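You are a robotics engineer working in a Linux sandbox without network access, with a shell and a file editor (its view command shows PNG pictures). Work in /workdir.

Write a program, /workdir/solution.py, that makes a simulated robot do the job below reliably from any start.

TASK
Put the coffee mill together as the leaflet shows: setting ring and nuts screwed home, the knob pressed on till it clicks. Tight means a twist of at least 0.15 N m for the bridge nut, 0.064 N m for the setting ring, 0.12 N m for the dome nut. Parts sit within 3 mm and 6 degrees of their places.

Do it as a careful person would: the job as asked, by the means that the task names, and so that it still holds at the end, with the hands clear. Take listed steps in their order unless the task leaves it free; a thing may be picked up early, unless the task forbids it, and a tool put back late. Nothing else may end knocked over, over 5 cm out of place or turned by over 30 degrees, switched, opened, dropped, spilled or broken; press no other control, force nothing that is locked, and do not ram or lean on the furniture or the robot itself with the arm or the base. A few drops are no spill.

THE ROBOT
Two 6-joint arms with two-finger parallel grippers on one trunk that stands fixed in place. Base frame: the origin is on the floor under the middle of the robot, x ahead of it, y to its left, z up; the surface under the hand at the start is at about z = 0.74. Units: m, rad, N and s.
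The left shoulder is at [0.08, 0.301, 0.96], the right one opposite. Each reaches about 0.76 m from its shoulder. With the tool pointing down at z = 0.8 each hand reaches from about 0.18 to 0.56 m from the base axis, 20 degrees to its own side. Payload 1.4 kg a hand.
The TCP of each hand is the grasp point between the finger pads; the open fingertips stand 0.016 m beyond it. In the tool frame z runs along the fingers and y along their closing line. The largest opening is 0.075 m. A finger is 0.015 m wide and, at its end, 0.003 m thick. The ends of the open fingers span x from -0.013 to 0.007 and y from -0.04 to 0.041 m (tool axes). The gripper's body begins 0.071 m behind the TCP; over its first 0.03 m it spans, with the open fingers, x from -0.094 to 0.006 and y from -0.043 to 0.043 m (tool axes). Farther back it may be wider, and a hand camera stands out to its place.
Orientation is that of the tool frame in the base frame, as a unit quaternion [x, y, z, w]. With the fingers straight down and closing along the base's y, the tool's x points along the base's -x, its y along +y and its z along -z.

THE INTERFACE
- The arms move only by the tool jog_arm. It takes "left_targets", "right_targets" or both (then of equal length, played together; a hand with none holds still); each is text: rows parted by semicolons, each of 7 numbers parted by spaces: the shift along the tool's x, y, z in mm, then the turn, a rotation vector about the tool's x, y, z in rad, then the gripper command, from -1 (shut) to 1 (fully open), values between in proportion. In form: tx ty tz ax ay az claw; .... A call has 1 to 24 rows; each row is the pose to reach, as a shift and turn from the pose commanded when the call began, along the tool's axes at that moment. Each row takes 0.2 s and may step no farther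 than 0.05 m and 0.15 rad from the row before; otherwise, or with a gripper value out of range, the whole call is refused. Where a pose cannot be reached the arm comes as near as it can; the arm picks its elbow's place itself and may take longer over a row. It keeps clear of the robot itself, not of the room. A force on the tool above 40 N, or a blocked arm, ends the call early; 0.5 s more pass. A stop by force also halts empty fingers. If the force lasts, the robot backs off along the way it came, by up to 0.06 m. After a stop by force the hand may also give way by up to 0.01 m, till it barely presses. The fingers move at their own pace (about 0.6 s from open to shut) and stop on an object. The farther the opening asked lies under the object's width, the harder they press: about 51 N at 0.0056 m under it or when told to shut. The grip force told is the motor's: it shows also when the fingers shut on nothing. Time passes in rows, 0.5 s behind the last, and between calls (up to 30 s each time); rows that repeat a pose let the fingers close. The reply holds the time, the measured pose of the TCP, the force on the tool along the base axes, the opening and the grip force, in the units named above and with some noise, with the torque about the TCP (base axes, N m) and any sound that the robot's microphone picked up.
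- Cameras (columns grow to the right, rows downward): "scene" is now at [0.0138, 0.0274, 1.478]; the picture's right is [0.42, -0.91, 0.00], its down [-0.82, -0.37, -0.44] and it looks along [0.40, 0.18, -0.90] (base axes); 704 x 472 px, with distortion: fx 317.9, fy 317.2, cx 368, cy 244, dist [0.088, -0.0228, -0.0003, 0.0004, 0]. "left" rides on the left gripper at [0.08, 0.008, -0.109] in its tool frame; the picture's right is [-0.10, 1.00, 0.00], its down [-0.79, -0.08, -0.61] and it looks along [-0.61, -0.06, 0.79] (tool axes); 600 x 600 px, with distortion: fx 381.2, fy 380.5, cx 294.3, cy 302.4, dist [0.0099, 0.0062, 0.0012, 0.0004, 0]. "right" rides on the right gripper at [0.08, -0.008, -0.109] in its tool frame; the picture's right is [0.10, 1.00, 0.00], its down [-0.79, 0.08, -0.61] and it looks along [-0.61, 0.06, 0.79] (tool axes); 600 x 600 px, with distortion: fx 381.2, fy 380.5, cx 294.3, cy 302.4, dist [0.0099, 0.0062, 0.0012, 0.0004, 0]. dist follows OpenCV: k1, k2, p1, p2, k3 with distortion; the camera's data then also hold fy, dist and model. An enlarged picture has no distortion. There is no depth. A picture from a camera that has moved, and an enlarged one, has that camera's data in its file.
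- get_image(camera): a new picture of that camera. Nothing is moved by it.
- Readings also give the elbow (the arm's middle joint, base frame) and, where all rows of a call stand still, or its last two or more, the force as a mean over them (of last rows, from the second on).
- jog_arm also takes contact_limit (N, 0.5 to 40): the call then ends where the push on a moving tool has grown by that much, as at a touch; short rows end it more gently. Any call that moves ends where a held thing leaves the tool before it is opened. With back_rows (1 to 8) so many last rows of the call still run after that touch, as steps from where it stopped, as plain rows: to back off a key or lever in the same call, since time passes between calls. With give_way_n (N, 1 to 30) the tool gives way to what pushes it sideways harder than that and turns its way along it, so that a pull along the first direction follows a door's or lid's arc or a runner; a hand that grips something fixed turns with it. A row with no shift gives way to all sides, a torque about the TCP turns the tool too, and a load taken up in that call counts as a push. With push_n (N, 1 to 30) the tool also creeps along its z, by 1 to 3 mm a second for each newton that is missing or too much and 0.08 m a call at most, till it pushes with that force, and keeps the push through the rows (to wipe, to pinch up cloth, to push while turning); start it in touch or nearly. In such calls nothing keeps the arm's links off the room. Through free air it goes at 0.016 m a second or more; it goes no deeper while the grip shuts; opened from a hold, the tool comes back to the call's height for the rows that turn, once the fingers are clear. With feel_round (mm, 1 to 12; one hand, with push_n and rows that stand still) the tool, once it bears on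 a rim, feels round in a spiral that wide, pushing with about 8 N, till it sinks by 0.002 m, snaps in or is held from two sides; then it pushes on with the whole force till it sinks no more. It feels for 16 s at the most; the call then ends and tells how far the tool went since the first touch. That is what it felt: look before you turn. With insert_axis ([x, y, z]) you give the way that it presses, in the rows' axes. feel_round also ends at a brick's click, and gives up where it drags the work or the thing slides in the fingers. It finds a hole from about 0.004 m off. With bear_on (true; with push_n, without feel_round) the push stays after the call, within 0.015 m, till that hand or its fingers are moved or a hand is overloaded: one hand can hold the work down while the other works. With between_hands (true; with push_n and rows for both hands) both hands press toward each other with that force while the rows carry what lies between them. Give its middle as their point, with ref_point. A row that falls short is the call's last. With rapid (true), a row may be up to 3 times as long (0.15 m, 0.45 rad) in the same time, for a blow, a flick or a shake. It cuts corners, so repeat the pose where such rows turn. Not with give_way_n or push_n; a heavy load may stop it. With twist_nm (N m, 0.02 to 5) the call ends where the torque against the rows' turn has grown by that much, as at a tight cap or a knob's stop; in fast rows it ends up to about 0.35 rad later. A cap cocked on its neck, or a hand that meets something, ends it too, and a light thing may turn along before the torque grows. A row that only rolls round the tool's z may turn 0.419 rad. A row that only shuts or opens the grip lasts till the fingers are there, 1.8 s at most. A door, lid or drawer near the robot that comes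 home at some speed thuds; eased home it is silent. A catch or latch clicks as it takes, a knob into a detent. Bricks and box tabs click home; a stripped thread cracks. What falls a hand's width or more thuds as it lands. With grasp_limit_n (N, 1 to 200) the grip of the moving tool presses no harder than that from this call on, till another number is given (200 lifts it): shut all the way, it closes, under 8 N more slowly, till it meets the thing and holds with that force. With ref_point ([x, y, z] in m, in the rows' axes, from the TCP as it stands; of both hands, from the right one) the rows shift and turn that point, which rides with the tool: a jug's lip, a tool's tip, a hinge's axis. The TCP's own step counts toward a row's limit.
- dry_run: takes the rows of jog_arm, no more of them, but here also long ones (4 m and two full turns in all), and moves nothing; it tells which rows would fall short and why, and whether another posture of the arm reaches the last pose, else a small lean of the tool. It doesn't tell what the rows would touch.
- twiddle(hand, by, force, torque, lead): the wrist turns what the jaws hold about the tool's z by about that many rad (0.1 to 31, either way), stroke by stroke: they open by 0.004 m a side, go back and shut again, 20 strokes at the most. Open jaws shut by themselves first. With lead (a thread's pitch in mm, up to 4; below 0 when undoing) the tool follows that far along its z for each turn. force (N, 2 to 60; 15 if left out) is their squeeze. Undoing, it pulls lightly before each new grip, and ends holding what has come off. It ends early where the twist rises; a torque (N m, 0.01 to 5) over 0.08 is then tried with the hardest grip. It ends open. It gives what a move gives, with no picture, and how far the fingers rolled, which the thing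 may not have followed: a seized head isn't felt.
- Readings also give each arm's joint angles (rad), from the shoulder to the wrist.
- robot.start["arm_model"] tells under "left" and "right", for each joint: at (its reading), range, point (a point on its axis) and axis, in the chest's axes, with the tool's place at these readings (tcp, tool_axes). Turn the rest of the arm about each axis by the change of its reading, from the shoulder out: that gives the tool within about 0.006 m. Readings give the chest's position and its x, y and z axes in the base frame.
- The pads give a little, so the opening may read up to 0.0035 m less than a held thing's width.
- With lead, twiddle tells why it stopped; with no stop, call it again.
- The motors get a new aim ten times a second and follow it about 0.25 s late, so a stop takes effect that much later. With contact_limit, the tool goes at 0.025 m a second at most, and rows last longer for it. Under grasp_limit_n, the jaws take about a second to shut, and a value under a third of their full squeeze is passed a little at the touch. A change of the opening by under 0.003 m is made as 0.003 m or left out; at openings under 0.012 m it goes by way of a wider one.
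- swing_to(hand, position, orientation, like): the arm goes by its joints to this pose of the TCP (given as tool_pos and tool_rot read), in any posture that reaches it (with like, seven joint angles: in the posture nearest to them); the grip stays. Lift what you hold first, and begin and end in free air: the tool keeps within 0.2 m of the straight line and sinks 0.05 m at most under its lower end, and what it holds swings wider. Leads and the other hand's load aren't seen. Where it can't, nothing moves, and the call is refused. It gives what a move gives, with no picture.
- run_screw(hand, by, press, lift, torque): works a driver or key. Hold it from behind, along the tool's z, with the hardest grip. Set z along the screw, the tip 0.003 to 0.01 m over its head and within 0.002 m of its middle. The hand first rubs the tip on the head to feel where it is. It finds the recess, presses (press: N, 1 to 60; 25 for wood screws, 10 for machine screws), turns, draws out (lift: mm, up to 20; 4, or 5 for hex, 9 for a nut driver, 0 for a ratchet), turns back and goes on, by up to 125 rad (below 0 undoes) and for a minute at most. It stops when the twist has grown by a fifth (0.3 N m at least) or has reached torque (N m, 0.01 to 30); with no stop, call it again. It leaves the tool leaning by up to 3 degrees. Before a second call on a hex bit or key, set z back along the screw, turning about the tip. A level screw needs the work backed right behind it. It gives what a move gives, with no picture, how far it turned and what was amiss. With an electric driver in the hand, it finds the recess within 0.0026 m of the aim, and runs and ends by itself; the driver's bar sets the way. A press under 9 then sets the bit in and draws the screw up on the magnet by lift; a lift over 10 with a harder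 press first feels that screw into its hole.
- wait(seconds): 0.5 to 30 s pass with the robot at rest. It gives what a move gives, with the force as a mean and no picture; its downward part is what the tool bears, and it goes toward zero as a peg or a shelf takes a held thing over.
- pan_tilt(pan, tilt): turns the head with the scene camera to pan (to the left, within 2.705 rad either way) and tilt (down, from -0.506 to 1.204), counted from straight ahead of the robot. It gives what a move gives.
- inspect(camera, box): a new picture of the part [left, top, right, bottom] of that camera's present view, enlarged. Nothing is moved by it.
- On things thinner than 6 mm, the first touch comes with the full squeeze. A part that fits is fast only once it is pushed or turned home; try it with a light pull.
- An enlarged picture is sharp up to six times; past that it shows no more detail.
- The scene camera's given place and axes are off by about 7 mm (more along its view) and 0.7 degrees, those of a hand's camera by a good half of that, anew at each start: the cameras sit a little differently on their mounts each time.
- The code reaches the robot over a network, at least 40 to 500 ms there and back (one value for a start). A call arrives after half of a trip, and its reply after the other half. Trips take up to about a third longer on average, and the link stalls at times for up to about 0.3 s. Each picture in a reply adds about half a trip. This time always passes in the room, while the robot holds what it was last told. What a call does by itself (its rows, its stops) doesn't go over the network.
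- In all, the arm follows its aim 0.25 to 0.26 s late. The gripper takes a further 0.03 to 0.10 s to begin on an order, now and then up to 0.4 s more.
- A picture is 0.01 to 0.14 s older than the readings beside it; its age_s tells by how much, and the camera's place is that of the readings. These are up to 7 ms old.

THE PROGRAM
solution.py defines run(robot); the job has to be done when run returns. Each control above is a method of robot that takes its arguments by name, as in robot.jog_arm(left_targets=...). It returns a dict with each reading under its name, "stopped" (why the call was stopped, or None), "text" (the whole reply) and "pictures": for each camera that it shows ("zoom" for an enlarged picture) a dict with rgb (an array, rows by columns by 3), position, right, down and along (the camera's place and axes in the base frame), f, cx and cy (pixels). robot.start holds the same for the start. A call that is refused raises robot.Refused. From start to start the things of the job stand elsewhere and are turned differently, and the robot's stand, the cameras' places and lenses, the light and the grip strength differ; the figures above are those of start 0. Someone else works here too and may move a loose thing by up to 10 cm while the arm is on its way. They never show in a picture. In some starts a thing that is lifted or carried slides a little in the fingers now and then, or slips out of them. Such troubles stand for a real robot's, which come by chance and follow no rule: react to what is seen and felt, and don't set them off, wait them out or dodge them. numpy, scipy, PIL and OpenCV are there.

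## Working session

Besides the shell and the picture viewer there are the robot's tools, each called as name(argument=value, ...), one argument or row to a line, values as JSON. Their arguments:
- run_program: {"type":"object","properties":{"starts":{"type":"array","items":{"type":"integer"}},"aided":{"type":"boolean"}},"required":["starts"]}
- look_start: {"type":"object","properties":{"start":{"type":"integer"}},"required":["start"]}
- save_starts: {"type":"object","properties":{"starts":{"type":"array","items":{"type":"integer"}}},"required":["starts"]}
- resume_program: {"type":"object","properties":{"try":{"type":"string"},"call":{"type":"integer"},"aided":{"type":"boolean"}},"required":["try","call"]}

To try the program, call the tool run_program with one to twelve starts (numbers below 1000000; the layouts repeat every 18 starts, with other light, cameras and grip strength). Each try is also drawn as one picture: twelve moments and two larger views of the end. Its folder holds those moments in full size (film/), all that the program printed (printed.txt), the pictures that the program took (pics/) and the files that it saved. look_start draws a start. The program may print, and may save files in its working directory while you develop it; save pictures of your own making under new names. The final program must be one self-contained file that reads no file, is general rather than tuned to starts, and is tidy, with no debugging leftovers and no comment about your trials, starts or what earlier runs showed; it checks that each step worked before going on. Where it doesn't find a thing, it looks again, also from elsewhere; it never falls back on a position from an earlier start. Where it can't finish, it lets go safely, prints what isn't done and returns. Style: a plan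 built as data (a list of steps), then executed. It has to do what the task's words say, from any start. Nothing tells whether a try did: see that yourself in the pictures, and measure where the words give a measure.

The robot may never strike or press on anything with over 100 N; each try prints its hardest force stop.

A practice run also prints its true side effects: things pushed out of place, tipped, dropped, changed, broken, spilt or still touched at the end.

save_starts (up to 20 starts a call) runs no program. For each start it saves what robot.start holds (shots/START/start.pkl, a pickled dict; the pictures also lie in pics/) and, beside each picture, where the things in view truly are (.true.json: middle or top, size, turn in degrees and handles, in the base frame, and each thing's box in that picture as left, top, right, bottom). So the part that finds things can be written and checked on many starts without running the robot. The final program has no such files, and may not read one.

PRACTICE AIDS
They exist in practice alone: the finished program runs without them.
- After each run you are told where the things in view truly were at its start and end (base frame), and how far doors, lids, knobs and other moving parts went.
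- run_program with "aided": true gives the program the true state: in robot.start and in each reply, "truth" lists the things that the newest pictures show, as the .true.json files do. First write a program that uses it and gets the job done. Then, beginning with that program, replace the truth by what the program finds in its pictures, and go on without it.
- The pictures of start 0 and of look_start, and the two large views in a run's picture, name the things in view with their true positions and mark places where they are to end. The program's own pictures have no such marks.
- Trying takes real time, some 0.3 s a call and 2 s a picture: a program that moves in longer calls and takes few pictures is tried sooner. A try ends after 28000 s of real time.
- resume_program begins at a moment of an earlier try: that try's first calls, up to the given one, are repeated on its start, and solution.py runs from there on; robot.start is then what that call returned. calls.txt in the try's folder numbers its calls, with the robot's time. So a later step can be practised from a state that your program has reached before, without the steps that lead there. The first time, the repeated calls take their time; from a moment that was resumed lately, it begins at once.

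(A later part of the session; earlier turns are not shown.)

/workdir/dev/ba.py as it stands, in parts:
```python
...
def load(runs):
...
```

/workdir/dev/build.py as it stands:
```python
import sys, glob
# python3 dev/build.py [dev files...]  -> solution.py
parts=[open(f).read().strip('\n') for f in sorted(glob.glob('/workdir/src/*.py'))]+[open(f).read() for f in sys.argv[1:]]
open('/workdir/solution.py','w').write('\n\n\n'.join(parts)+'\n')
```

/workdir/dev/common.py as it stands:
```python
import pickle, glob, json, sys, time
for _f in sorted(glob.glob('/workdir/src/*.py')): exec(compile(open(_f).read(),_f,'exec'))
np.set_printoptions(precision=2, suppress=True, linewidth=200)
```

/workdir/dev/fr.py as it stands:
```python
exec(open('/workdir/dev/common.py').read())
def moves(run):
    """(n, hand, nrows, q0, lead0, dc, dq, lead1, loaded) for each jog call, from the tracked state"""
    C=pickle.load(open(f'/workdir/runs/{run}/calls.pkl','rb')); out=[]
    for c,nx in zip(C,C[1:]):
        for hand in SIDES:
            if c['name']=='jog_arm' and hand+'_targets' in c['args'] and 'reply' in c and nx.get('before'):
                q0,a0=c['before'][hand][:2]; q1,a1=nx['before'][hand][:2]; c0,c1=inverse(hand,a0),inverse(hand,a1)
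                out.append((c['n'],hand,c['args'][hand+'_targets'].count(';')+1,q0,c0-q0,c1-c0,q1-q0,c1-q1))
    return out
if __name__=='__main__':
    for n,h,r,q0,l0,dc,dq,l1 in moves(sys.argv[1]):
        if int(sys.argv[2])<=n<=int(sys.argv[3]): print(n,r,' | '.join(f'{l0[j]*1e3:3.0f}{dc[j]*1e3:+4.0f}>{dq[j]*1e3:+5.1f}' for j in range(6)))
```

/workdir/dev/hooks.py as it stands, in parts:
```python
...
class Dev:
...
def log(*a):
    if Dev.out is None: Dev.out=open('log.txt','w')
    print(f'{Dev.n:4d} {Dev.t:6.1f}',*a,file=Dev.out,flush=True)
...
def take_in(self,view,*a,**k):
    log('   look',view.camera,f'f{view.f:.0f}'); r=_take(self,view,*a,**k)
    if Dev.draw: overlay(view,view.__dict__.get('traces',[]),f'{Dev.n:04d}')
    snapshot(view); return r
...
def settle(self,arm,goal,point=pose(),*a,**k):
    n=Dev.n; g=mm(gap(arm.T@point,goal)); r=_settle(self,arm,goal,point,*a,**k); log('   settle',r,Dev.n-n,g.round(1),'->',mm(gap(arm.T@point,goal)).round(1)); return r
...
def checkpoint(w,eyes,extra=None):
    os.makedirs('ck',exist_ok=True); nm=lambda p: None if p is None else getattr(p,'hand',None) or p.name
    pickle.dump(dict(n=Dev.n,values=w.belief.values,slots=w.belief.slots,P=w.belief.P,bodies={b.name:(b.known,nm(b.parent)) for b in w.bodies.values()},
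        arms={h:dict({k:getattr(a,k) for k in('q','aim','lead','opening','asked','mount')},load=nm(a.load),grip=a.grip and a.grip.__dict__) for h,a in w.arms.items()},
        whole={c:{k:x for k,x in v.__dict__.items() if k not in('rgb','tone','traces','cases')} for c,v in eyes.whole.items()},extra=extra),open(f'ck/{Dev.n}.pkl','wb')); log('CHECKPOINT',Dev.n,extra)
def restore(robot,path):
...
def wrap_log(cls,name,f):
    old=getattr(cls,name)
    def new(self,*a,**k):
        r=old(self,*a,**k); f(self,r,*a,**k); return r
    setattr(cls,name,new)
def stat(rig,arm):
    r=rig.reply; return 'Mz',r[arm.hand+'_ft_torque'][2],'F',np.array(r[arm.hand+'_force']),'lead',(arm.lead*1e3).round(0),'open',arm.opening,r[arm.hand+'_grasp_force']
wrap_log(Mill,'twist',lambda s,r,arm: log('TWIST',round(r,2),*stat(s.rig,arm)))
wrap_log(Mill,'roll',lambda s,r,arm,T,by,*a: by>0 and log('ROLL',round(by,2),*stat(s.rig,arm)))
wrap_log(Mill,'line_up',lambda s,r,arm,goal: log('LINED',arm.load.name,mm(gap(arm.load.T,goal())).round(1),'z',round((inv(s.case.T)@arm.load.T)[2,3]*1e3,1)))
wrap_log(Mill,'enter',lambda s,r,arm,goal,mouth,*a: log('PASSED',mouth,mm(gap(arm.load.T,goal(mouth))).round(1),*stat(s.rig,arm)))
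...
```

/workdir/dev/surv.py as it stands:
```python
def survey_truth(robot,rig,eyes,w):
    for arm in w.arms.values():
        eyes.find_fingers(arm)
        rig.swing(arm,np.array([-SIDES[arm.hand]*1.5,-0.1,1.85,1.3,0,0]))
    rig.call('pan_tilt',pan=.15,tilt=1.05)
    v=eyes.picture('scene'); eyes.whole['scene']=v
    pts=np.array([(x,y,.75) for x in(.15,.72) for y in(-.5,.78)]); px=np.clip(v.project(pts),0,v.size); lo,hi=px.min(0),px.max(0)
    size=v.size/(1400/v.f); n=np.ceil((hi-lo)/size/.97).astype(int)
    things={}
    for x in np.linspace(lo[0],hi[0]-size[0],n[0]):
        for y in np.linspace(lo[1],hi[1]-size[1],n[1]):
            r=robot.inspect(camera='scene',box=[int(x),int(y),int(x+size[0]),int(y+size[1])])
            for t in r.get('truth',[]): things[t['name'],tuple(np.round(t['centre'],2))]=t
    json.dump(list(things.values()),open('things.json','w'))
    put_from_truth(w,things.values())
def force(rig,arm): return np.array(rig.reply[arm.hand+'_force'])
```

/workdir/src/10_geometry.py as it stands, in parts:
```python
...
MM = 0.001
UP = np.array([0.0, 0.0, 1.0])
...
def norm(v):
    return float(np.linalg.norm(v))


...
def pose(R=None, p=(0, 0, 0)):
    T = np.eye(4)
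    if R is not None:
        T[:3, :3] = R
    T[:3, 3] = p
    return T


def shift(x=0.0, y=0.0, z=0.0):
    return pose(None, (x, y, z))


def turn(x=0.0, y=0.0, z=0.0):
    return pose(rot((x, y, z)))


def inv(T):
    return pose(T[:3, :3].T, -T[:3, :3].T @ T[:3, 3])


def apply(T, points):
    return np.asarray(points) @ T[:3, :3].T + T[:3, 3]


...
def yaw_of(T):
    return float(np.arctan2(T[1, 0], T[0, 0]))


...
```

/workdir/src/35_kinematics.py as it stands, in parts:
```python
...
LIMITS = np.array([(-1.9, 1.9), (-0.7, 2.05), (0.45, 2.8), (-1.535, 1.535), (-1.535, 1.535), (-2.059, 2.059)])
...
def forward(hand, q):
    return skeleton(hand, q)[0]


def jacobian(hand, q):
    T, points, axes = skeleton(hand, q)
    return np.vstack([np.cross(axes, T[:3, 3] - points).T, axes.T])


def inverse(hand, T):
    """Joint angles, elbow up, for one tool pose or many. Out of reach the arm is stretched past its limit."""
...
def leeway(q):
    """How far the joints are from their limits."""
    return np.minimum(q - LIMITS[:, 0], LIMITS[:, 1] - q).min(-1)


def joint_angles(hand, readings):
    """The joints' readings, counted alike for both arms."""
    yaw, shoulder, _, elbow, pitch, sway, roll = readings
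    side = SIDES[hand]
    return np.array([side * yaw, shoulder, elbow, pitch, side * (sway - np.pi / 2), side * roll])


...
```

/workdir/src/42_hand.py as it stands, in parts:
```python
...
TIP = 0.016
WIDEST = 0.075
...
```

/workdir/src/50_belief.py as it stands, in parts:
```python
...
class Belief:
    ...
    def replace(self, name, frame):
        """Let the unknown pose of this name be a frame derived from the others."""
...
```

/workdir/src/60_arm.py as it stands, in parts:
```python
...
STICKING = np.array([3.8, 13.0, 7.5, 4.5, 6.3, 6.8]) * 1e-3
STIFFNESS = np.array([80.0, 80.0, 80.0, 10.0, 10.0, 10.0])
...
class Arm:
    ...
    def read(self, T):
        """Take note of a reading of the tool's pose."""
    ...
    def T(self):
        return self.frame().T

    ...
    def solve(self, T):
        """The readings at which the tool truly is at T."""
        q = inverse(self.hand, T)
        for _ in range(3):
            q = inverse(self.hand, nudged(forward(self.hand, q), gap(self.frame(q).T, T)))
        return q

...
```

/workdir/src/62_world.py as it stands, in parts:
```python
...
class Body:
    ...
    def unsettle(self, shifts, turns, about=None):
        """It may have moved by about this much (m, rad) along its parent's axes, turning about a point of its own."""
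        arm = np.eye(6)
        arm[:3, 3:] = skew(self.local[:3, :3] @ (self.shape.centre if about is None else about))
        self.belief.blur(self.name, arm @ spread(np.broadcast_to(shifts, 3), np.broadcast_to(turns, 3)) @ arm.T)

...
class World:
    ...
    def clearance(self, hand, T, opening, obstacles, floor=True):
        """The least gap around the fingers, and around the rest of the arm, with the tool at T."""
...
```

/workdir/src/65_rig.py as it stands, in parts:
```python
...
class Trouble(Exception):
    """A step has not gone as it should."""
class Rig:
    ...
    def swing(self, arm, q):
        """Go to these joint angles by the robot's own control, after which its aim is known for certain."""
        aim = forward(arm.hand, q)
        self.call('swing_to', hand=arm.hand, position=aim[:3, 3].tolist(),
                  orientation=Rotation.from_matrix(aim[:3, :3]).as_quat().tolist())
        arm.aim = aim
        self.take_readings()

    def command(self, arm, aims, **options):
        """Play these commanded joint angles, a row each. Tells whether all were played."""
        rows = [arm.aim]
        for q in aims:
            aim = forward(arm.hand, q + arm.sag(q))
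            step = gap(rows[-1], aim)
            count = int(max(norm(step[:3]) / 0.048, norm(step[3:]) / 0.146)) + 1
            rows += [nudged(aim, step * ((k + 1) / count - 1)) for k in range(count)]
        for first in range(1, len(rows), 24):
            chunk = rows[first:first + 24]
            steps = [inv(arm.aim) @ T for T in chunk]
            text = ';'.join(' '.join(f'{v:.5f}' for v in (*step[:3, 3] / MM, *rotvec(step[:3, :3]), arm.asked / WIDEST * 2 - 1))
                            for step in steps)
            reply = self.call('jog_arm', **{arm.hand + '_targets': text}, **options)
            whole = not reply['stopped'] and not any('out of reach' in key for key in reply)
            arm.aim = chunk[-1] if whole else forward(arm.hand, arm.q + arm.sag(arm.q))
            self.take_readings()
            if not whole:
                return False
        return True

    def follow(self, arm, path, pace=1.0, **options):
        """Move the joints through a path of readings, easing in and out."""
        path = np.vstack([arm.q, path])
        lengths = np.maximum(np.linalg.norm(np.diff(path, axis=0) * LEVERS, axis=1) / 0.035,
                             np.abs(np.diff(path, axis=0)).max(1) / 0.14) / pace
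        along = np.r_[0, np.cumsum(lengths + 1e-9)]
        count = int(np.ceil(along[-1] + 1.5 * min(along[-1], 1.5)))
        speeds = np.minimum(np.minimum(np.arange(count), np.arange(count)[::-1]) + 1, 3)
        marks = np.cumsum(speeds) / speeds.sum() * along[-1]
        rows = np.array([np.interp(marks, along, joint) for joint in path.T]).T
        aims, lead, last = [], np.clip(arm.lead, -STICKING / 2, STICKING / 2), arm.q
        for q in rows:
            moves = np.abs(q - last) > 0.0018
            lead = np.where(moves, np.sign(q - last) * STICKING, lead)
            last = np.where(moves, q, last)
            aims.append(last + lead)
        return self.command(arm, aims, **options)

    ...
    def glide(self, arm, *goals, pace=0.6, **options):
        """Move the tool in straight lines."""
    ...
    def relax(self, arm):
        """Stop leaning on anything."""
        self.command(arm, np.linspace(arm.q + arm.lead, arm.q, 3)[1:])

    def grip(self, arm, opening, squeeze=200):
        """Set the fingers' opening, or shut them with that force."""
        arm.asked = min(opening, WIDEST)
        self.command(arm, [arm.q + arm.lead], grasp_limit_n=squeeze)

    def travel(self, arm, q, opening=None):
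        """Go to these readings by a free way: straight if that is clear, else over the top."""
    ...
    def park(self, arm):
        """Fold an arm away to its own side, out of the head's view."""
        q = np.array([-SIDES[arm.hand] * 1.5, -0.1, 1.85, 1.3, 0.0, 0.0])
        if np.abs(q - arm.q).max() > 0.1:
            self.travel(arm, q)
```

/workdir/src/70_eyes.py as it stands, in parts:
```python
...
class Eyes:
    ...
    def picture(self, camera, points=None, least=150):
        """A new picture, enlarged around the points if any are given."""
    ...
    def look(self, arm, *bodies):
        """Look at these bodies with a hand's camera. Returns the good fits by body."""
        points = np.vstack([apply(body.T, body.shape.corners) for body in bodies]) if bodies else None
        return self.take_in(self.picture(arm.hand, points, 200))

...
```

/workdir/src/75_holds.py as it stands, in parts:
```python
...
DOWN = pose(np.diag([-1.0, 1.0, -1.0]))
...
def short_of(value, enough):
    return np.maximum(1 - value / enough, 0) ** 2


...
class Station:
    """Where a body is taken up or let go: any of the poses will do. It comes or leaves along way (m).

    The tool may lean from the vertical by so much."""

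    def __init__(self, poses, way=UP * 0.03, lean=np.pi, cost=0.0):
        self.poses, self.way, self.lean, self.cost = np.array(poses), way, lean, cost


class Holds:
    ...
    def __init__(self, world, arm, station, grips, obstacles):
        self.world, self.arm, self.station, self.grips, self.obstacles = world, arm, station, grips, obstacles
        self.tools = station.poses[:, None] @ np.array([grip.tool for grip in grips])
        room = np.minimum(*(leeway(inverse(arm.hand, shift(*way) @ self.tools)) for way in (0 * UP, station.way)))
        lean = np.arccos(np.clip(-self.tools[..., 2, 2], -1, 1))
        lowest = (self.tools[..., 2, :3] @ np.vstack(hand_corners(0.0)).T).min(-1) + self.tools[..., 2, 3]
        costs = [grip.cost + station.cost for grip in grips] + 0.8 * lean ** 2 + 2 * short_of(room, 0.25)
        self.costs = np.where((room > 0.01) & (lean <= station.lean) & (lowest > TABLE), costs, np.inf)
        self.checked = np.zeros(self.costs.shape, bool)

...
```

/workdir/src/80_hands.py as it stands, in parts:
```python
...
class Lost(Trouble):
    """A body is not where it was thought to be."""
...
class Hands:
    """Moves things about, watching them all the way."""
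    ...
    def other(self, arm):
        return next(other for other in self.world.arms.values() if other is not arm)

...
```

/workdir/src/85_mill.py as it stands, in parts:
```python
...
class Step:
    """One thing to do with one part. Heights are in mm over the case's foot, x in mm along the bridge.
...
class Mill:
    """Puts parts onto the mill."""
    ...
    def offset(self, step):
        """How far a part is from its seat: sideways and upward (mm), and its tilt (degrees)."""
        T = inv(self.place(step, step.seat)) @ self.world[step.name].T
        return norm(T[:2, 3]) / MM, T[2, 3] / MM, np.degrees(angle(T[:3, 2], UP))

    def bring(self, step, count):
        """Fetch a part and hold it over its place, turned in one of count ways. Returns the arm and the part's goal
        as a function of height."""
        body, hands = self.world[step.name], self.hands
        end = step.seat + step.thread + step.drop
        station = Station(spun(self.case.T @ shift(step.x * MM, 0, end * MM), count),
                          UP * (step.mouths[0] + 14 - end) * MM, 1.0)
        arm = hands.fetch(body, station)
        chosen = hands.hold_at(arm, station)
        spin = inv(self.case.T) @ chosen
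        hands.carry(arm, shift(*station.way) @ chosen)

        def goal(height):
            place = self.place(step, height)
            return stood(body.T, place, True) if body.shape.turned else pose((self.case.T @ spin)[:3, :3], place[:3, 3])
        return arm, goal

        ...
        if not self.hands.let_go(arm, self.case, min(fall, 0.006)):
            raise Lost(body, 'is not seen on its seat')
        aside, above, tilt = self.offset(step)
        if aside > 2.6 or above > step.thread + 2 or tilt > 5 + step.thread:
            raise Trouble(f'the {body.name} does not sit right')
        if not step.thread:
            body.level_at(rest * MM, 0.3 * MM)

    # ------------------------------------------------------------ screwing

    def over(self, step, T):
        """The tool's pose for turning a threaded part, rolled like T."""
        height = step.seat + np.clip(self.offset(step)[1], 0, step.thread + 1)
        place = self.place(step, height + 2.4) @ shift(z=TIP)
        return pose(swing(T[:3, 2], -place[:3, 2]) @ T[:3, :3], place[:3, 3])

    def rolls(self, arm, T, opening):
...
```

```bash
cd /workdir && python3 dev/fr.py 018_start14 495 500; echo; python3 dev/fr.py 018_start14 543 594; python3 - <<'EOF'
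import pickle
C=pickle.load(open('/workdir/runs/018_start14/calls.pkl','rb'))
for c in C:
    if c['n'] in (498,499,500): r=c['reply']; print(c['n'],r['t'],r['left_force'],r['left_ft_torque'],r['left_width'],r['left_tool_pos'],c['args'].get('left_targets','')[:0])
EOF
```

```text
495 1  -3  -2> -2.5 | -11 +24> +4.0 |  15  +4>+14.2 | -15  -9>-12.6 |  -4  +1> +0.3 |  -6  +3> +0.0
496 1  -3  +1> +0.5 |   9  -2> +2.1 |   4 -15> -5.9 | -11  -1> -3.2 |  -3  +0> +0.0 |  -3  +0> +0.5
497 1  -2  +8> +3.6 |   4  -0> -1.3 |  -5  +1> +1.9 |  -9  +7> -2.6 |  -3 +14> +4.0 |  -4 +10> +2.6
498 1   2  +0> +0.6 |   6  -0> +0.8 |  -6  -0> -0.5 |   0  +0> -0.3 |   7  -0> +2.0 |   4  +0> +3.6
499 24   1-155>-148.4 |   5+223>+218.0 |  -5-267>-267.2 |   1 +53>+48.1 |   5 -15> -2.0 |   0+1908>+1888.6
500 23  -5  -3> -8.5 |   9  -8> +1.0 |  -5  -6>-11.0 |   6 -24>-18.0 |  -9  +2> -7.0 |  19 +61>+80.5

543 23  -0+1895>+1887.6 | -17-354>-362.6 | -16 +39> -3.4 | -14+248>+253.9 |  -2 -22>-52.7 |   1 -50>-45.1
544 24  -1+989>+989.8 |   8+453>+439.9 |   3-183>-168.6 |  -6-211>-207.2 |   4-194>-178.1 |   6-978>-964.2
545 20  -1+821>+822.7 |  22+374>+376.3 | -11-144>-152.7 |  -9-177>-171.7 | -12-153>-150.0 |  -8-805>-802.2
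547 1  -3  -3> -1.2 |  19  -3> +0.5 |  -2 +16> +0.9 | -15  -4> -3.0 | -13  +2> -0.8 |  -9  +0> -5.8
549 3  -4 +20>+14.4 |  16 +22>+22.9 |  13 +27>+27.7 | -16 -54>-53.4 |  -9  -0> +1.4 |  -4 +27>+15.1
551 5   2 +11>+13.8 |  18 +21>+21.8 |   8 +21>+20.3 | -14 -46>-46.7 | -10  -3> +1.2 |   8 +12>+13.8
553 1   0  -5> -1.5 |  18  +6> +1.0 |   8  +1> +8.4 | -14  -9>-17.9 | -12  -5> -2.6 |   7  +2> +3.9
554 1  -3  -2> +0.0 |  23  +3> +0.4 |   1  -9> -0.3 |  -5  +9> +0.9 | -14  -3> -0.0 |   5  -2> -2.0
555 1  -5  -0> +0.1 |  25  +0> +6.2 |  -7  +0> -0.1 |   3  -0> +2.9 | -17  +0> -5.0 |   5  +0> +2.1
556 5  -5  +3> +1.4 |  19 -81>-48.5 |  -7 -27>-25.9 |   0 +79>+76.6 | -12  +9> +0.0 |   3  -0> +1.4
558 23  -3+725>+725.5 | -11+122>+127.1 | -10-737>-743.3 |   3+255>+260.0 |  -2+124>+125.6 |   3+1096>+1092.7
560 4  -4  -5> +1.6 | -16 +30> +2.6 |  -4 +41>+39.9 |  -2 -43>-42.8 |  -3 -15> -2.6 |   6  -3> +1.2
562 1 -10  -4> -3.7 |  12 -24> -1.5 |  -4  -7> -2.4 |  -2  +5> +4.0 | -15  -6> -5.3 |   2  -9> -0.8
563 1 -10  -2> -1.8 | -10  +2> +1.3 |  -8  -4> -3.5 |  -1  -4> -4.8 | -16  -2> -4.9 |  -6  -3> -2.8
564 1 -10  +9> +6.2 |  -9  -2> +1.1 |  -8  -2> -0.3 |  -0  +7> +5.0 | -13 +19>+12.4 |  -6  -1> -0.9
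565 1  -8  -5> -1.9 | -13  -2> -1.8 | -10  -2>-23.9 |   1  -0> +9.7 |  -7  -8> -3.0 |  -6  +2> +0.1
566 1 -12  -4> -3.4 | -13 +24> -0.2 |  12  +8> +7.1 |  -9  +6> -3.8 | -11  -6> -4.2 |  -3  +0> -0.4
567 1 -12  -2> +0.7 |  12  +4> +7.1 |  13  +6> +6.4 |   1  +3> +5.7 | -13  -3> -0.4 |  -3  +0> -1.3
568 1 -15  -2> -2.9 |   9  -4> +8.9 |  12  -9>-18.0 |  -3  -6> +9.9 | -15  -1> -0.7 |  -2  +0> -0.9
570 1 -12 +10> +2.2 |  -2  -0> +2.8 |  20 -17> -5.2 | -17 +14> +6.9 | -12 +19> +8.1 |  -1  -6> -1.7
571 1  -4  -2> -0.7 |  -5  -0> -1.4 |   8  -5> -1.7 | -10  -2> -4.7 |  -2  -5> -0.2 |  -5  -1> -0.7
572 1  -5  -1> +2.5 |  -3  +0> +2.1 |   5  -2> -1.3 |  -7 +13> +9.1 |  -7  -2> +2.1 |  -6  +2> +0.5
573 1  -9  -3> -1.5 |  -6  -0> +1.2 |   4  -1> -5.2 |  -4  -4> +0.9 | -10  -3> -1.8 |  -4  -2> +0.5
574 1 -10  -1> +0.2 |  -7  -0> -4.5 |   8  -5> -3.1 |  -8  -1> -3.4 | -12  -2> +0.1 |  -6  -2> -3.8
575 1 -12  -2> -3.3 |  -2  +0> -0.5 |   6 +13> +8.0 |  -6  -6> -4.3 | -14  -4> -4.4 |  -4  +1> -1.3
576 1 -11  +9> +5.4 |  -2 -10> +1.8 |  11 +10> +4.7 |  -8  -5> +1.7 | -14  -1> -3.2 |  -2  +9> +1.4
578 1  -7  +5> +1.2 | -12  +4> +3.1 |  13 -10> -4.6 | -12  -2> +3.3 | -12 +17> +3.3 |   3 -10> -3.1
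579 1  -3  -2> -0.2 | -11  +3> -1.7 |   8  -5>-20.3 | -18  -2> -2.0 |   2  +0> +3.9 |  -3  -0> -0.1
580 1  -5  -2> +0.7 |  -6  +0> +5.5 |  23 +15>+10.8 | -18 +21>+12.6 |  -2  -7> +0.2 |  -3  +0> +0.7
581 1  -7  -2> -0.6 | -12  +4> +2.6 |  28 -25>-23.5 |  -9  -4> +5.0 |  -9  -3> -0.2 |  -4  -2> -2.6
582 1  -9  -2> +0.0 | -10  -2> -2.3 |  27 +17>+20.3 | -18  -7>-12.0 | -12  -5> -2.0 |  -3  +0> +0.0
583 1 -11  -2> -4.6 | -10  +2> -3.0 |  24 -21> +2.5 | -13 +19> +6.7 | -15  -2> -2.2 |  -3  +0> -0.6
584 1  -8 +12> +6.9 |  -5  -8> -1.2 |   1 +13> +0.5 |  -1 -13> -1.3 | -14  -2> -0.0 |  -3  +0> -0.1
586 1  -4  -2> -0.2 | -14  -2> +1.1 |  19 +10> +6.1 | -17 -10>-10.2 | -16  -2> -2.5 |  -4  -3> -0.1
587 1  -6  -2> -1.1 | -17  +9> -2.5 |  23 -20>+10.2 | -16 +21> -4.5 | -16 +13> +2.6 |  -8  -2> -4.1
588 1  -7  -2> -0.9 |  -5 -10> +1.2 |  -7 +16> -3.4 |   9 -16> +2.2 |  -6  -2> +0.0 |  -6  +3> +0.1
589 1  -8  -1> +0.1 | -16  -5> -0.5 |  12  +5> +1.3 | -10  -4> -0.8 |  -8  -3> +0.0 |  -3  +0> -1.9
590 1 -10  -2> -1.3 | -21  -5> -8.3 |  16  +5>+22.4 | -13  -4>-12.8 | -11  -3> -1.4 |  -2  +8> +0.7
591 1 -10  -1> +1.6 | -17  -4> +0.1 |  -1  -7> -9.5 |  -5  -3> -1.8 | -12  -1> +1.2 |   6  +2> +3.6
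592 1 -13  -2> -2.9 | -21 +13> -0.4 |   1  +0>-11.5 |  -5 +10>+13.5 | -15  -2> -0.3 |   4  -0> +2.0
593 10 -12 +10> +4.4 |  -7 -16> -6.1 |  13 +55>+61.3 |  -8 -50>-50.0 | -17  +9> +2.8 |   1  -0> +1.4
594 1  -6  -2> -3.2 | -17  -1> -2.7 |   6  +4> +9.3 |  -8  -3> -6.1 | -11  -1> -2.7 |  -0 -10> -9.1
498 1107.8 [-1.6, 0.8, -0.7] [0.01, 0.05, -0.04] 0.0187 [0.3256, 0.1872, 0.8756] 
499 1113.5 [0.1, 0.7, 0.7] [0.09, 0.06, 0.14] 0.0181 [0.327, 0.1875, 0.8743] 
500 1114.8 [3.4, -1.6, 0.1] [0.02, -0.12, -0.05] 0.018 [0.3354, 0.1864, 0.8754] 
```

```bash
cd /workdir && python3 - <<'EOF'
exec(open('/workdir/dev/common.py').read())
C=pickle.load(open('/workdir/runs/018_start14/calls.pkl','rb'))
np.set_printoptions(precision=1)
q0=None
for c,nx in zip(C,C[1:]):
    if 560<=c['n']<=593:
        r=c['reply']
        if 'right_joint angles' not in r: continue
        q=joint_angles('right',r['right_joint angles']); p=np.array(r['right_tool_pos']); a=nx['before']['right'][1]
        if q0 is None: q0,p0=q,p; print(q)
        print(c['n'],c['name'][:3],'q',((q-q0)*1e3).round().astype(int),'cmd',((inverse('right',a)-q0)*1e3).round().astype(int),'p',(p-p0)*1e3,'fk',(forward('right',q)[:3,3]-p)*1e3,'F',np.array(r['right_force']))
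EOF
```

```text
[ 1.1  0.8  0.9  1.1 -0.2 -0.6]
560 jog q [0 0 0 0 0 0] cmd [ -9  12  -1  -4 -16   3] p [0. 0. 0.] fk [ 0.1 -0.2  0.6] F [-2.7 -3.6 -0.8]
562 jog q [-3 -2 -2  3 -6  0] cmd [-14 -12  -8   0 -22  -6] p [ 0.6 -0.7  1.7] fk [-0.1  0.1  0.4] F [-3.2 -5.3 -3. ]
563 jog q [ -5  -2  -2  -4 -11  -3] cmd [-15 -10 -11  -4 -24  -9] p [1.7 0.9 2.4] fk [-0.1 -0.1  0.1] F [3.3 3.6 0.3]
564 jog q [ 0  0 -4  2  1 -5] cmd [ -7 -12 -13   3  -5 -10] p [0.2 0.4 1.6] fk [ 0.5 -0.3  0.1] F [-2.8 -6.2 -4. ]
565 jog q [ -2   0 -30  12  -2  -5] cmd [-12 -14 -16   2 -13  -7] p [2.  2.6 9.2] fk [ 0.6 -0.1 -0.2] F [-5.  -9.2 -3.3]
566 jog q [ -5   0 -25  10  -6  -5] cmd [-17  10  -8   8 -18  -7] p [2.7 1.6 7.4] fk [0.4 0.  0.3] F [-2.3 -3.6 -0.1]
567 jog q [ -3   7 -20  17  -6  -5] cmd [-18  15  -2  11 -21  -7] p [ 0.9 -0.8  1.7] fk [-0.1  0.3  0.7] F [3.  4.  1.3]
568 jog q [ -7  16 -35  24  -7  -7] cmd [-21  11 -11   5 -22  -7] p [ 2.7 -0.5  2.2] fk [ 0.4  0.1 -0.2] F [-4.1 -5.1 -1.4]
570 jog q [ -7  16 -37  29  -2  -8] cmd [-11  11 -28  18  -3 -13] p [ 3.2 -1.4  2.4] fk [ 0.3 -0.1 -0. ] F [-3.9 -7.7 -3.1]
571 jog q [ -7  16 -42  26  -2  -8] cmd [-13  11 -33  16  -9 -14] p [ 4.3 -0.2  3.8] fk [0.1 0.3 0.2] F [-3.6 -6.5 -2.9]
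572 jog q [ -5  16 -39  33   0  -8] cmd [-13  11 -35  29 -10 -12] p [ 2.5 -1.5  2.7] fk [ 0.1 -0.1  0.1] F [-5.4 -8.4 -3.4]
573 jog q [ -7  16 -40  31  -2  -8] cmd [-16  11 -36  25 -14 -13] p [ 3.3 -1.   3.6] fk [ 0.2 -0.3 -0.4] F [0.5 4.3 1.7]
574 jog q [ -7  14 -51  33  -2 -12] cmd [-18  11 -41  24 -16 -15] p [4.2 0.5 6.9] fk [ 0.5 -0.2  0.4] F [3.7 7.4 1.7]
575 jog q [ -9  14 -44  29  -6 -12] cmd [-20  11 -28  18 -20 -14] p [ 4.8 -0.5  5. ] fk [-0.1  0.2  0.5] F [3.  6.9 1.9]
576 jog q [ -3  16 -37  28  -9 -10] cmd [-11   1 -19  13 -21  -6] p [ 1.1 -0.2  2.7] fk [-0.3  0.5 -0.2] F [4.8 7.  1.5]
578 jog q [ -3  16 -37  29  -6 -12] cmd [ -6   5 -28  11  -4 -15] p [ 1.3 -0.2  2.3] fk [-0.1  0.1  0.1] F [ 0.3 -1.6 -1. ]
579 jog q [ -3  16 -61  29  -2 -12] cmd [ -8   8 -33   9  -4 -16] p [4.3 3.6 9.2] fk [-0.   0.3  0.3] F [1.6 2.9 0.3]
580 jog q [ -3  19 -44  38  -2 -12] cmd [-10   8 -18  30 -11 -15] p [ 1.3 -1.   2.7] fk [ 0.1 -0.2 -0.1] F [-3.1 -5.  -1.9]
581 jog q [ -3  18 -61  40  -2 -14] cmd [-12  12 -42  25 -14 -17] p [3.4 2.  8.1] fk [-0.4 -0.4 -0.1] F [ -5.8 -10.1  -2.8]
582 jog q [ -3  19 -47  31  -4 -14] cmd [-14  10 -25  19 -19 -17] p [2.5 1.1 3.8] fk [-0.1 -0.1 -0. ] F [ 0.9 -0.4  0.1]
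583 jog q [ -7  18 -49  40  -6 -14] cmd [-16  12 -46  38 -21 -17] p [ 3.3 -1.6  4.3] fk [-0.3  0.3  0.2] F [-4.1 -7.6 -3.8]
584 jog q [  0  18 -51  40  -6 -14] cmd [ -4   4 -32  24 -22 -17] p [0.3 0.3 4.8] fk [-0.2  0.5  0.3] F [2.2 0.8 1. ]
586 jog q [ -2  18 -42  29  -9 -14] cmd [ -7   2 -22  14 -25 -21] p [0.5 1.6 3.2] fk [ 0.4 -0.4 -0.3] F [2.7 4.2 2.1]
587 jog q [ -2  18 -39  29  -6 -17] cmd [ -9  11 -42  35 -12 -23] p [1.1 0.3 1.6] fk [0.1 0.2 0.4] F [1.7 1.6 0.4]
588 jog q [ -3  18 -39  29  -6 -17] cmd [-11   2 -26  19 -14 -20] p [1.6 0.2 1.9] fk [0.  0.  0.1] F [2.8 4.8 1.6]
589 jog q [ -3  18 -39  29  -6 -19] cmd [-13  -3 -20  14 -17 -20] p [1.6 0.2 1.8] fk [0.1 0.  0.2] F [2.6 4.3 0.5]
590 jog q [ -3   9 -16  16  -7 -17] cmd [-14  -8 -16  10 -20 -13] p [ 1.3 -1.2 -0.1] fk [-0.5  0.3  0.4] F [2.4 3.2 0.3]
591 jog q [ -2   7 -21  12  -6 -14] cmd [-15 -12 -23   8 -21 -11] p [1.8 1.2 2.7] fk [-0.4 -0.1  0.2] F [6.  9.3 1.6]
592 jog q [ -7   5 -28  23  -7 -14] cmd [-18   1 -23  18 -24 -11] p [ 2.6 -0.2  5.7] fk [ 0.4 -0.8 -0.2] F [2.1 4.8 1. ]
593 jog q [ -2   2  28 -25  -4 -12] cmd [ -7 -14  32 -32 -15 -11] p [ 0.5 -0.2 -7.2] fk [ 0.3 -0.3 -0.3] F [3.3 5.8 1.2]
```

```bash
cd /workdir && cat > dev/leadcmp.py <<'EOF'
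exec(open('/workdir/dev/common.py').read())
run,hand,a,b=sys.argv[1],sys.argv[2],int(sys.argv[3]),int(sys.argv[4])
C=pickle.load(open(glob.glob(f'/workdir/runs/{run}*/calls.pkl')[0],'rb'))
for c,nx in zip(C,C[1:]):
    if a<=c['n']<=b and hand+'_joint angles' in c.get('reply',{}):
        r=c['reply']; q=joint_angles(hand,r[hand+'_joint angles']); aim=nx['before'][hand][1]
        tau=jacobian(hand,q).T@np.r_[r[hand+'_force'],r[hand+'_ft_torque']]
        print(c['n'],'q3 %.2f'%q[2],'lead',((inverse(hand,aim)-q)*1e3).round().astype(int),'tau/K',(-tau/STIFFNESS*1e3).round().astype(int))
EOF
python3 dev/leadcmp.py 018 right 547 593
```

```text
547 q3 1.53 lead [ -6  16  15 -18 -11  -4] tau/K [-3  6  8 33  8  6]
549 q3 1.56 lead [  0  15  11 -14 -11   7] tau/K [  4   5  11  56 -18  13]
551 q3 1.59 lead [  0  17   9 -14 -14   7] tau/K [  1   9   6   7 -10   5]
553 q3 1.60 lead [ -3  23   0  -4 -14   5] tau/K [  3   5   2  -7 -13   2]
554 q3 1.60 lead [ -5  26  -9   4 -17   6] tau/K [ -3   2  -1 -16   9   3]
555 q3 1.59 lead [ -5  19  -7   0 -12   4] tau/K [  -5   -2  -17 -110   12  -16]
556 q3 1.57 lead [ -4 -13 -10   4  -3   2] tau/K [  7 -17 -11  -6 -30   5]
558 q3 0.82 lead [ -3 -18   0  -5  -4   7] tau/K [ 2 -2  2 34 -7 10]
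560 q3 0.87 lead [ -9  12  -1  -4 -16   3] tau/K [  -4   -7  -15 -109   12  -14]
562 q3 0.86 lead [-11 -10  -6  -3 -16  -6] tau/K [  -2  -21  -27 -159    1  -19]
563 q3 0.86 lead [-10  -8  -9   0 -13  -6] tau/K [  8   4  13 111 -25  14]
564 q3 0.86 lead [ -7 -12  -9   1  -6  -5] tau/K [   2  -27  -32 -175   -7  -13]
565 q3 0.84 lead [-10 -14  14 -10 -11  -2] tau/K [   0  -24  -39 -263   -2  -28]
566 q3 0.84 lead [-12  10  17  -2 -12  -2] tau/K [ -2  -1 -11 -95  -1 -10]
567 q3 0.85 lead [-15   8  18  -6 -15  -2] tau/K [  5  10  18 122 -12  17]
568 q3 0.83 lead [-14  -5  24 -19 -15   0] tau/K [  -7  -12  -22 -159   15  -24]
570 q3 0.83 lead [ -4  -5   9 -11  -1  -5] tau/K [   2  -23  -33 -214   -5  -28]
571 q3 0.82 lead [ -6  -5   9 -10  -7  -6] tau/K [   0  -21  -29 -186   -2  -26]
572 q3 0.83 lead [ -8  -5   4  -4 -10  -4] tau/K [  -4  -25  -38 -251   17  -37]
573 q3 0.83 lead [ -9  -5   4  -6 -12  -5] tau/K [-10  12  16  97  27   0]
574 q3 0.81 lead [-11  -3  10  -9 -14  -3] tau/K [ -1  13  26 194   6  13]
575 q3 0.82 lead [-11  -3  16 -11 -14  -2] tau/K [ -3  15  26 185   9  12]
576 q3 0.83 lead [ -8 -15  18 -15 -12   4] tau/K [  6  13  27 205 -22  28]
578 q3 0.83 lead [ -3 -11   9 -18   2  -3] tau/K [  6  -7  -8 -40 -16  -1]
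579 q3 0.81 lead [ -5  -8  28 -20  -2  -4] tau/K [ 0  2  9 75  4  7]
580 q3 0.82 lead [ -7 -11  26  -8  -9  -3] tau/K [  -3  -13  -21 -139    7  -10]
581 q3 0.81 lead [ -9  -6  19 -15 -12  -3] tau/K [  -2  -22  -40 -288    4  -31]
582 q3 0.82 lead [-11  -9  22 -12 -15  -3] tau/K [  6   1   1   3 -14   8]
583 q3 0.82 lead [ -9  -6   3  -2 -15  -3] tau/K [   1  -27  -36 -221   -8  -27]
584 q3 0.81 lead [ -4 -14  19 -16 -16  -3] tau/K [ 10   6   8  41 -26  11]
586 q3 0.82 lead [ -5 -16  20 -15 -16  -7] tau/K [  2  15  20 124  -8  16]
587 q3 0.83 lead [-7 -7 -3  6 -6 -6] tau/K [  6   3   7  54 -15   1]
588 q3 0.83 lead [ -8 -16  13 -10  -8  -3] tau/K [  2  12  20 136  -3  12]
589 q3 0.83 lead [-10 -21  19 -15 -11  -1] tau/K [  2   5  15 122  -2  13]
590 q3 0.85 lead [-11 -17   0  -6 -13   4] tau/K [  4   3  11  92 -11  14]
591 q3 0.84 lead [-13 -19  -2  -4 -15   3] tau/K [  5  14  34 266 -11  34]
592 q3 0.84 lead [-11  -4   5  -5 -17   3] tau/K [ -3   7  16 121   8  11]
593 q3 0.89 lead [ -5 -16   4  -7 -11   1] tau/K [  1  11  23 161  -2  19]
```

```bash
cd /workdir
python3 - <<'EOF'
p='/workdir/src/65_rig.py'; s=open(p).read()
s=s.replace('''            count = int(max(norm(step[:3]) / 0.048, norm(step[3:]) / 0.146)) + 1
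''','''            count = int(max(norm(step[:3]) / 0.048, norm(step[3:]) / 0.146) / (3 if options.get('rapid') else 1)) + 1
''')
s=s.replace("np.abs(np.diff(path, axis=0)).max(1) / 0.14) / pace","np.abs(np.diff(path, axis=0)).max(1) / 0.125) / pace")
open(p,'w').write(s)
p='/workdir/src/75_holds.py'; s=open(p).read()
s=s.replace('''        room = np.minimum(*(leeway(inverse(arm.hand, shift(*way) @ self.tools)) for way in (0 * UP, station.way)))
''','''        joints = np.array([inverse(arm.hand, shift(*way) @ self.tools) for way in (0 * UP, station.way)])
        room, elbow = leeway(joints).min(0), joints[..., 2].min(0)
''')
s=s.replace('''0.8 * lean ** 2 + 2 * short_of(room, 0.25)
''','''0.8 * lean ** 2 + 2 * short_of(room, 0.25)
        costs += station.care * short_of(elbow - LIMITS[2, 0], 1.0)
''')
s=s.replace('''    The tool may lean from the vertical by so much."""

    def __init__(self, poses, way=UP * 0.03, lean=np.pi, cost=0.0):
        self.poses, self.way, self.lean, self.cost = np.array(poses), way, lean, cost''','''    The tool may lean from the vertical by so much. Care weighs against a stretched arm, which moves jerkily."""

    def __init__(self, poses, way=UP * 0.03, lean=np.pi, cost=0.0, care=2.0):
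        self.poses, self.way, self.lean, self.cost, self.care = np.array(poses), way, lean, cost, care''')
open(p,'w').write(s)
p='/workdir/src/85_mill.py'; s=open(p).read()
s=s.replace("UP * (step.mouths[0] + 14 - end) * MM, 1.0)","UP * (step.mouths[0] + 14 - end) * MM, 1.0, care=8)")
s=s[:s.index('    # ------------------------------------------------------------ screwing')].rstrip()+'\n'
open(p,'w').write(s)
EOF
cat > src/87_screw.py <<'EOF'
class Screwing:
    """Runs a threaded part down in strokes, with a grip so light that it slips at the seat, and then tightens it."""

    def __init__(self, mill, step, arm):
        self.mill, self.rig, self.eyes, self.step, self.arm = mill, mill.rig, mill.eyes, step, arm
        self.body = mill.world[step.name]
        self.width = 2 * self.body.shape.high[0]
        self.opening = self.width + 0.011
        self.first, self.last = self.free_rolls()

    def tool(self, roll):
        """The tool's pose on the part as it now stands, at this roll."""
        step, mill = self.step, self.mill
        place = mill.place(step, step.seat + np.clip(mill.offset(step)[1], 0, step.thread + 1) + 3.6) @ shift(z=TIP)
        return pose(swing(UP, place[:3, 2]) @ DOWN[:3, :3], place[:3, 3]) @ turn(z=roll)

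    def free_rolls(self):
        """The widest range of rolls that the arm can make without touching anything."""
        world, hand, T = self.mill.world, self.arm.hand, self.tool(0)
        rolls = np.arange(-24, 25) * 0.1 - inverse(hand, T)[5]
        obstacles = world.obstacles(self.arm, self.mill.case)
        obstacles = obstacles[obstacles[:, 2] > T[2, 3] + 0.004]
        free = [leeway(self.arm.solve(tool)) > 0.08 and min(world.clearance(hand, tool, self.opening, obstacles, False)) > 0.004
                for tool in (T @ turn(z=roll) for roll in rolls)]
        runs = [list(run) for good, run in itertools.groupby(range(len(rolls)), free.__getitem__) if good]
        best = max(runs, key=len, default=[0])
        return rolls[best[0]], rolls[best[-1]]

    def rolled(self):
        middle = (self.first + self.last) / 2
        return middle + yaw_of(inv(self.tool(middle)) @ self.arm.T)

    def roll(self, to, pitch=0.0):
        now = self.rolled()
        rolls = np.linspace(now, to, int(abs(to - now)) + 2)[1:]
        return self.rig.glide(self.arm, *(self.tool(roll) @ shift(z=pitch * (roll - now) / (2 * np.pi)) for roll in rolls),
                              pace=1.8, rapid=True)

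    def regrip(self, roll, squeeze):
        rig, arm, body = self.rig, self.arm, self.body
        if not arm.asked:
            rig.grip(arm, self.opening, relaxed=True)
            self.roll(roll)
        body.unsettle((0.2 * MM, 0.2 * MM, 0.8 * MM), 0.01)
        self.mill.case.unsettle((0.5 * MM, 0.5 * MM, 0), (0, 0, 0.008))
        self.eyes.take_in(self.eyes.picture(arm.hand, apply(body.T, body.shape.corners), 300))
        rig.settle(arm, self.tool(roll), tolerances=(1.3 * MM, 1.3 * MM, 1.3 * MM, 0.025, 0.025, 0.05))
        rig.grip(arm, 0.0, squeeze)
        if abs(arm.opening - self.width) > 0.004:
            self.withdraw()
            raise Lost(body, 'is not between the fingers')

    def twist(self):
        """The torque that the tool puts on the part (N m), less the wrist's own friction."""
        return self.rig.reply[self.arm.hand + '_ft_torque'][2] - STICKING[5] * STIFFNESS[5]

    def tighten(self):
        """Turn on in small steps while bearing down. Tells whether the torque was reached."""
        rig, arm, twists = self.rig, self.arm, [0.0]
        start = max(self.first, (self.first + self.last) / 2 - 0.4)
        self.regrip(start, 200)
        T, down = forward(arm.hand, arm.q), jacobian(arm.hand, arm.q)[2] * -4 / STIFFNESS
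        for roll in np.arange(0.02, min(self.last - start, 0.9), 0.035):
            rig.command(arm, [inverse(arm.hand, T @ turn(z=roll)) + down] * 2)
            twists.append(self.twist())
            if np.mean(twists[-2:]) > self.step.torque:
                return True
        return False

    def withdraw(self):
        self.rig.grip(self.arm, self.opening, relaxed=True)
        self.rig.glide(self.arm, shift(z=0.035) @ self.arm.T, pace=0.4)

    def run(self):
        rig, arm, body = self.rig, self.arm, self.body
        if self.last - self.first < 0.5:
            raise Trouble(f'the {body.name} is out of reach')
        rig.travel(arm, arm.solve(shift(z=0.035) @ self.tool(self.first)), self.opening)
        if body not in self.eyes.look(arm):
            raise Lost(body, 'is not on its thread')
        rig.glide(arm, self.tool(self.first), pace=0.3)
        for _ in range(int(100 / (self.last - self.first))):
            self.regrip(self.first, max(0.26 / self.width, 7))
            whole = self.roll(self.last, 1.0 * MM)
            if (not whole or arm.lead[5] > 0.019) and self.tighten():
                break
        else:
            self.withdraw()
            raise Trouble(f'the {body.name} does not get tight')
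        self.withdraw()
        self.mill.case.unsettle((1.5 * MM, 1.5 * MM, 0), (0, 0, 0.02))
        body.unsettle((0.2 * MM, 0.2 * MM, 1.5 * MM), 0.01)
        self.eyes.look(arm, body)
        if self.mill.offset(self.step)[1] > 2.5:
            raise Trouble(f'the {body.name} is tight before it is home')
EOF
cat >> src/85_mill.py <<'EOF'

    def screw(self, step):
        arm = self.world.arms['left']
        self.rig.park(self.hands.other(arm))
        Screwing(self, step, arm).run()
EOF
python3 - <<'EOF'
p='/workdir/src/65_rig.py'; s=open(p).read()
s=s.replace('''    def grip(self, arm, opening, squeeze=200):
        """Set the fingers' opening, or shut them with that force."""
        arm.asked = min(opening, WIDEST)
''','''    def grip(self, arm, opening, squeeze=200, relaxed=False):
        """Set the fingers' opening, or shut them with that force."""
        if relaxed:
            self.relax(arm)
        arm.asked = min(opening, WIDEST)
''')
open(p,'w').write(s)
p='/workdir/dev/hooks.py'; s=open(p).read()
a=s.index("wrap_log(Mill,'twist'"); b=s.index("wrap_log(Mill,'line_up'")
s=s[:a]+'''wrap_log(Screwing,'twist',lambda s,r: log('TWIST',round(r,2),*stat(s.rig,s.arm)))
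wrap_log(Screwing,'roll',lambda s,r,to,pitch=0: pitch and log('ROLL',r,round(s.last-s.first,1),*stat(s.rig,s.arm)))
wrap_log(Screwing,'regrip',lambda s,r,*a: log('OVER',np.array(s.mill.offset(s.step)),[t for k in(s.body.kind,'spindle','case') for t in [[(round(x['centre'][2]*1e3),x['yaw']) for x in Dev.truth.get(k,[])]]]))
'''+s[b:]
open(p,'w').write(s)
EOF
cat > dev/exp10.py <<'EOF'
@guarded
def run(robot):
    w,rig,eyes,_=restore(robot,'/workdir/runs/018_start14/ck/724.pkl'); h=Hands(rig,eyes); m=Mill(h); arm=w.arms['left']
    for st in [Step('screw','setting ring',126.5,guide='spindle',thread=6.5,torque=.13)]:
        getattr(m,st.action)(st); checkpoint(w,eyes,st.name)
    for k in range(3):
        eyes.picture('left',apply(w['spindle'].T,[(0,0,.08),(0,0,.103)]),100); rig.glide(arm,arm.T@turn(z=-.4))
EOF
sed -i 's/for _ in range(int(100 \/ (self.last - self.first))):/for _ in range(int(STROKES \/ (self.last - self.first))):/' src/87_screw.py; sed -i '1i STROKES = 60\n\n' src/87_screw.py
python3 dev/build.py dev/hooks.py dev/surv.py dev/exp10.py && python3 -c "import solution"
```

```text
(no output)
```

resume_program(
  try="018_start14",
  call=724,
  aided=true,
)

```text
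start 14: the program ran to its end; ended at 1776 s after 218 calls; force stops 1, the hardest at 40 N; side effects: none; picture: runs/019_start14/film.png
truly, at the start (base frame, m): mill case middle [0.307, 0.142, 0.804], turned -108.0 degrees; grounds drawer middle [0.404, 0.56, 0.77], turned 150.0 degrees; ring burr middle [0.45, 0.431, 0.759], turned -123.0 degrees; burr spindle middle [0.344, 0.369, 0.802], turned -119.0 degrees; mill funnel middle [0.271, 0.476, 0.768], turned -90.0 degrees; bearing bridge middle [0.289, 0.338, 0.763], turned -90.0 degrees; spindle bush middle [0.475, -0.077, 0.757], turned -106.0 degrees; thrust washer middle [0.454, -0.152, 0.76], turned -106.0 degrees; lock washer middle [0.39, -0.054, 0.76], turned -106.0 degrees; mill crank middle [0.359, -0.167, 0.772], turned -106.0 degrees; bridge nut middle [0.228, 0.398, 0.755], turned -27.0 degrees; setting ring middle [0.413, -0.2, 0.754], turned 130.0 degrees; dome nut middle [0.263, -0.094, 0.758], turned 11.0 degrees; crank knob middle [0.318, -0.106, 0.762], turned 146.0 degrees; burr parts board middle [0.355, 0.4, 0.749], turned -90.0 degrees; crank parts board middle [0.361, -0.141, 0.752], turned -106.0 degrees
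truly, at the end (base frame, m): mill case middle [0.311, 0.144, 0.804], turned -109.0 degrees; grounds drawer middle [0.404, 0.56, 0.77], turned 150.0 degrees; ring burr middle [0.311, 0.144, 0.811], turned -138.0 degrees; burr spindle middle [0.311, 0.143, 0.845], turned -36.0 degrees; mill funnel middle [0.311, 0.144, 0.83], turned -154.0 degrees; bearing bridge middle [0.311, 0.143, 0.852], turned -110.0 degrees; lock washer middle [0.39, -0.054, 0.76], turned -106.0 degrees; mill crank middle [0.358, -0.167, 0.772], turned -106.0 degrees; bridge nut middle [0.294, 0.096, 0.862], turned -139.0 degrees; bridge nut middle [0.328, 0.192, 0.862], turned 46.0 degrees; setting ring middle [0.311, 0.143, 0.872], turned -44.0 degrees; dome nut middle [0.263, -0.094, 0.758], turned 11.0 degrees; crank knob middle [0.318, -0.106, 0.762], turned 146.0 degrees; burr parts board middle [0.355, 0.4, 0.749], turned -90.0 degrees; crank parts board middle [0.361, -0.141, 0.752], turned -106.0 degrees; mill leaflet middle [0.685, 0.101, 0.873], turned -88.0 degrees
arm).run()
    ~~~~~~~~~~~~~~~~~~~~~~~~~~~~~^^
  File "solution.py", line 1817, in run
    raise Trouble(f'the {body.name} does not get tight')
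<run_path>.Trouble: the setting ring does not get tight

942 cpu 10 t 1775.5
```

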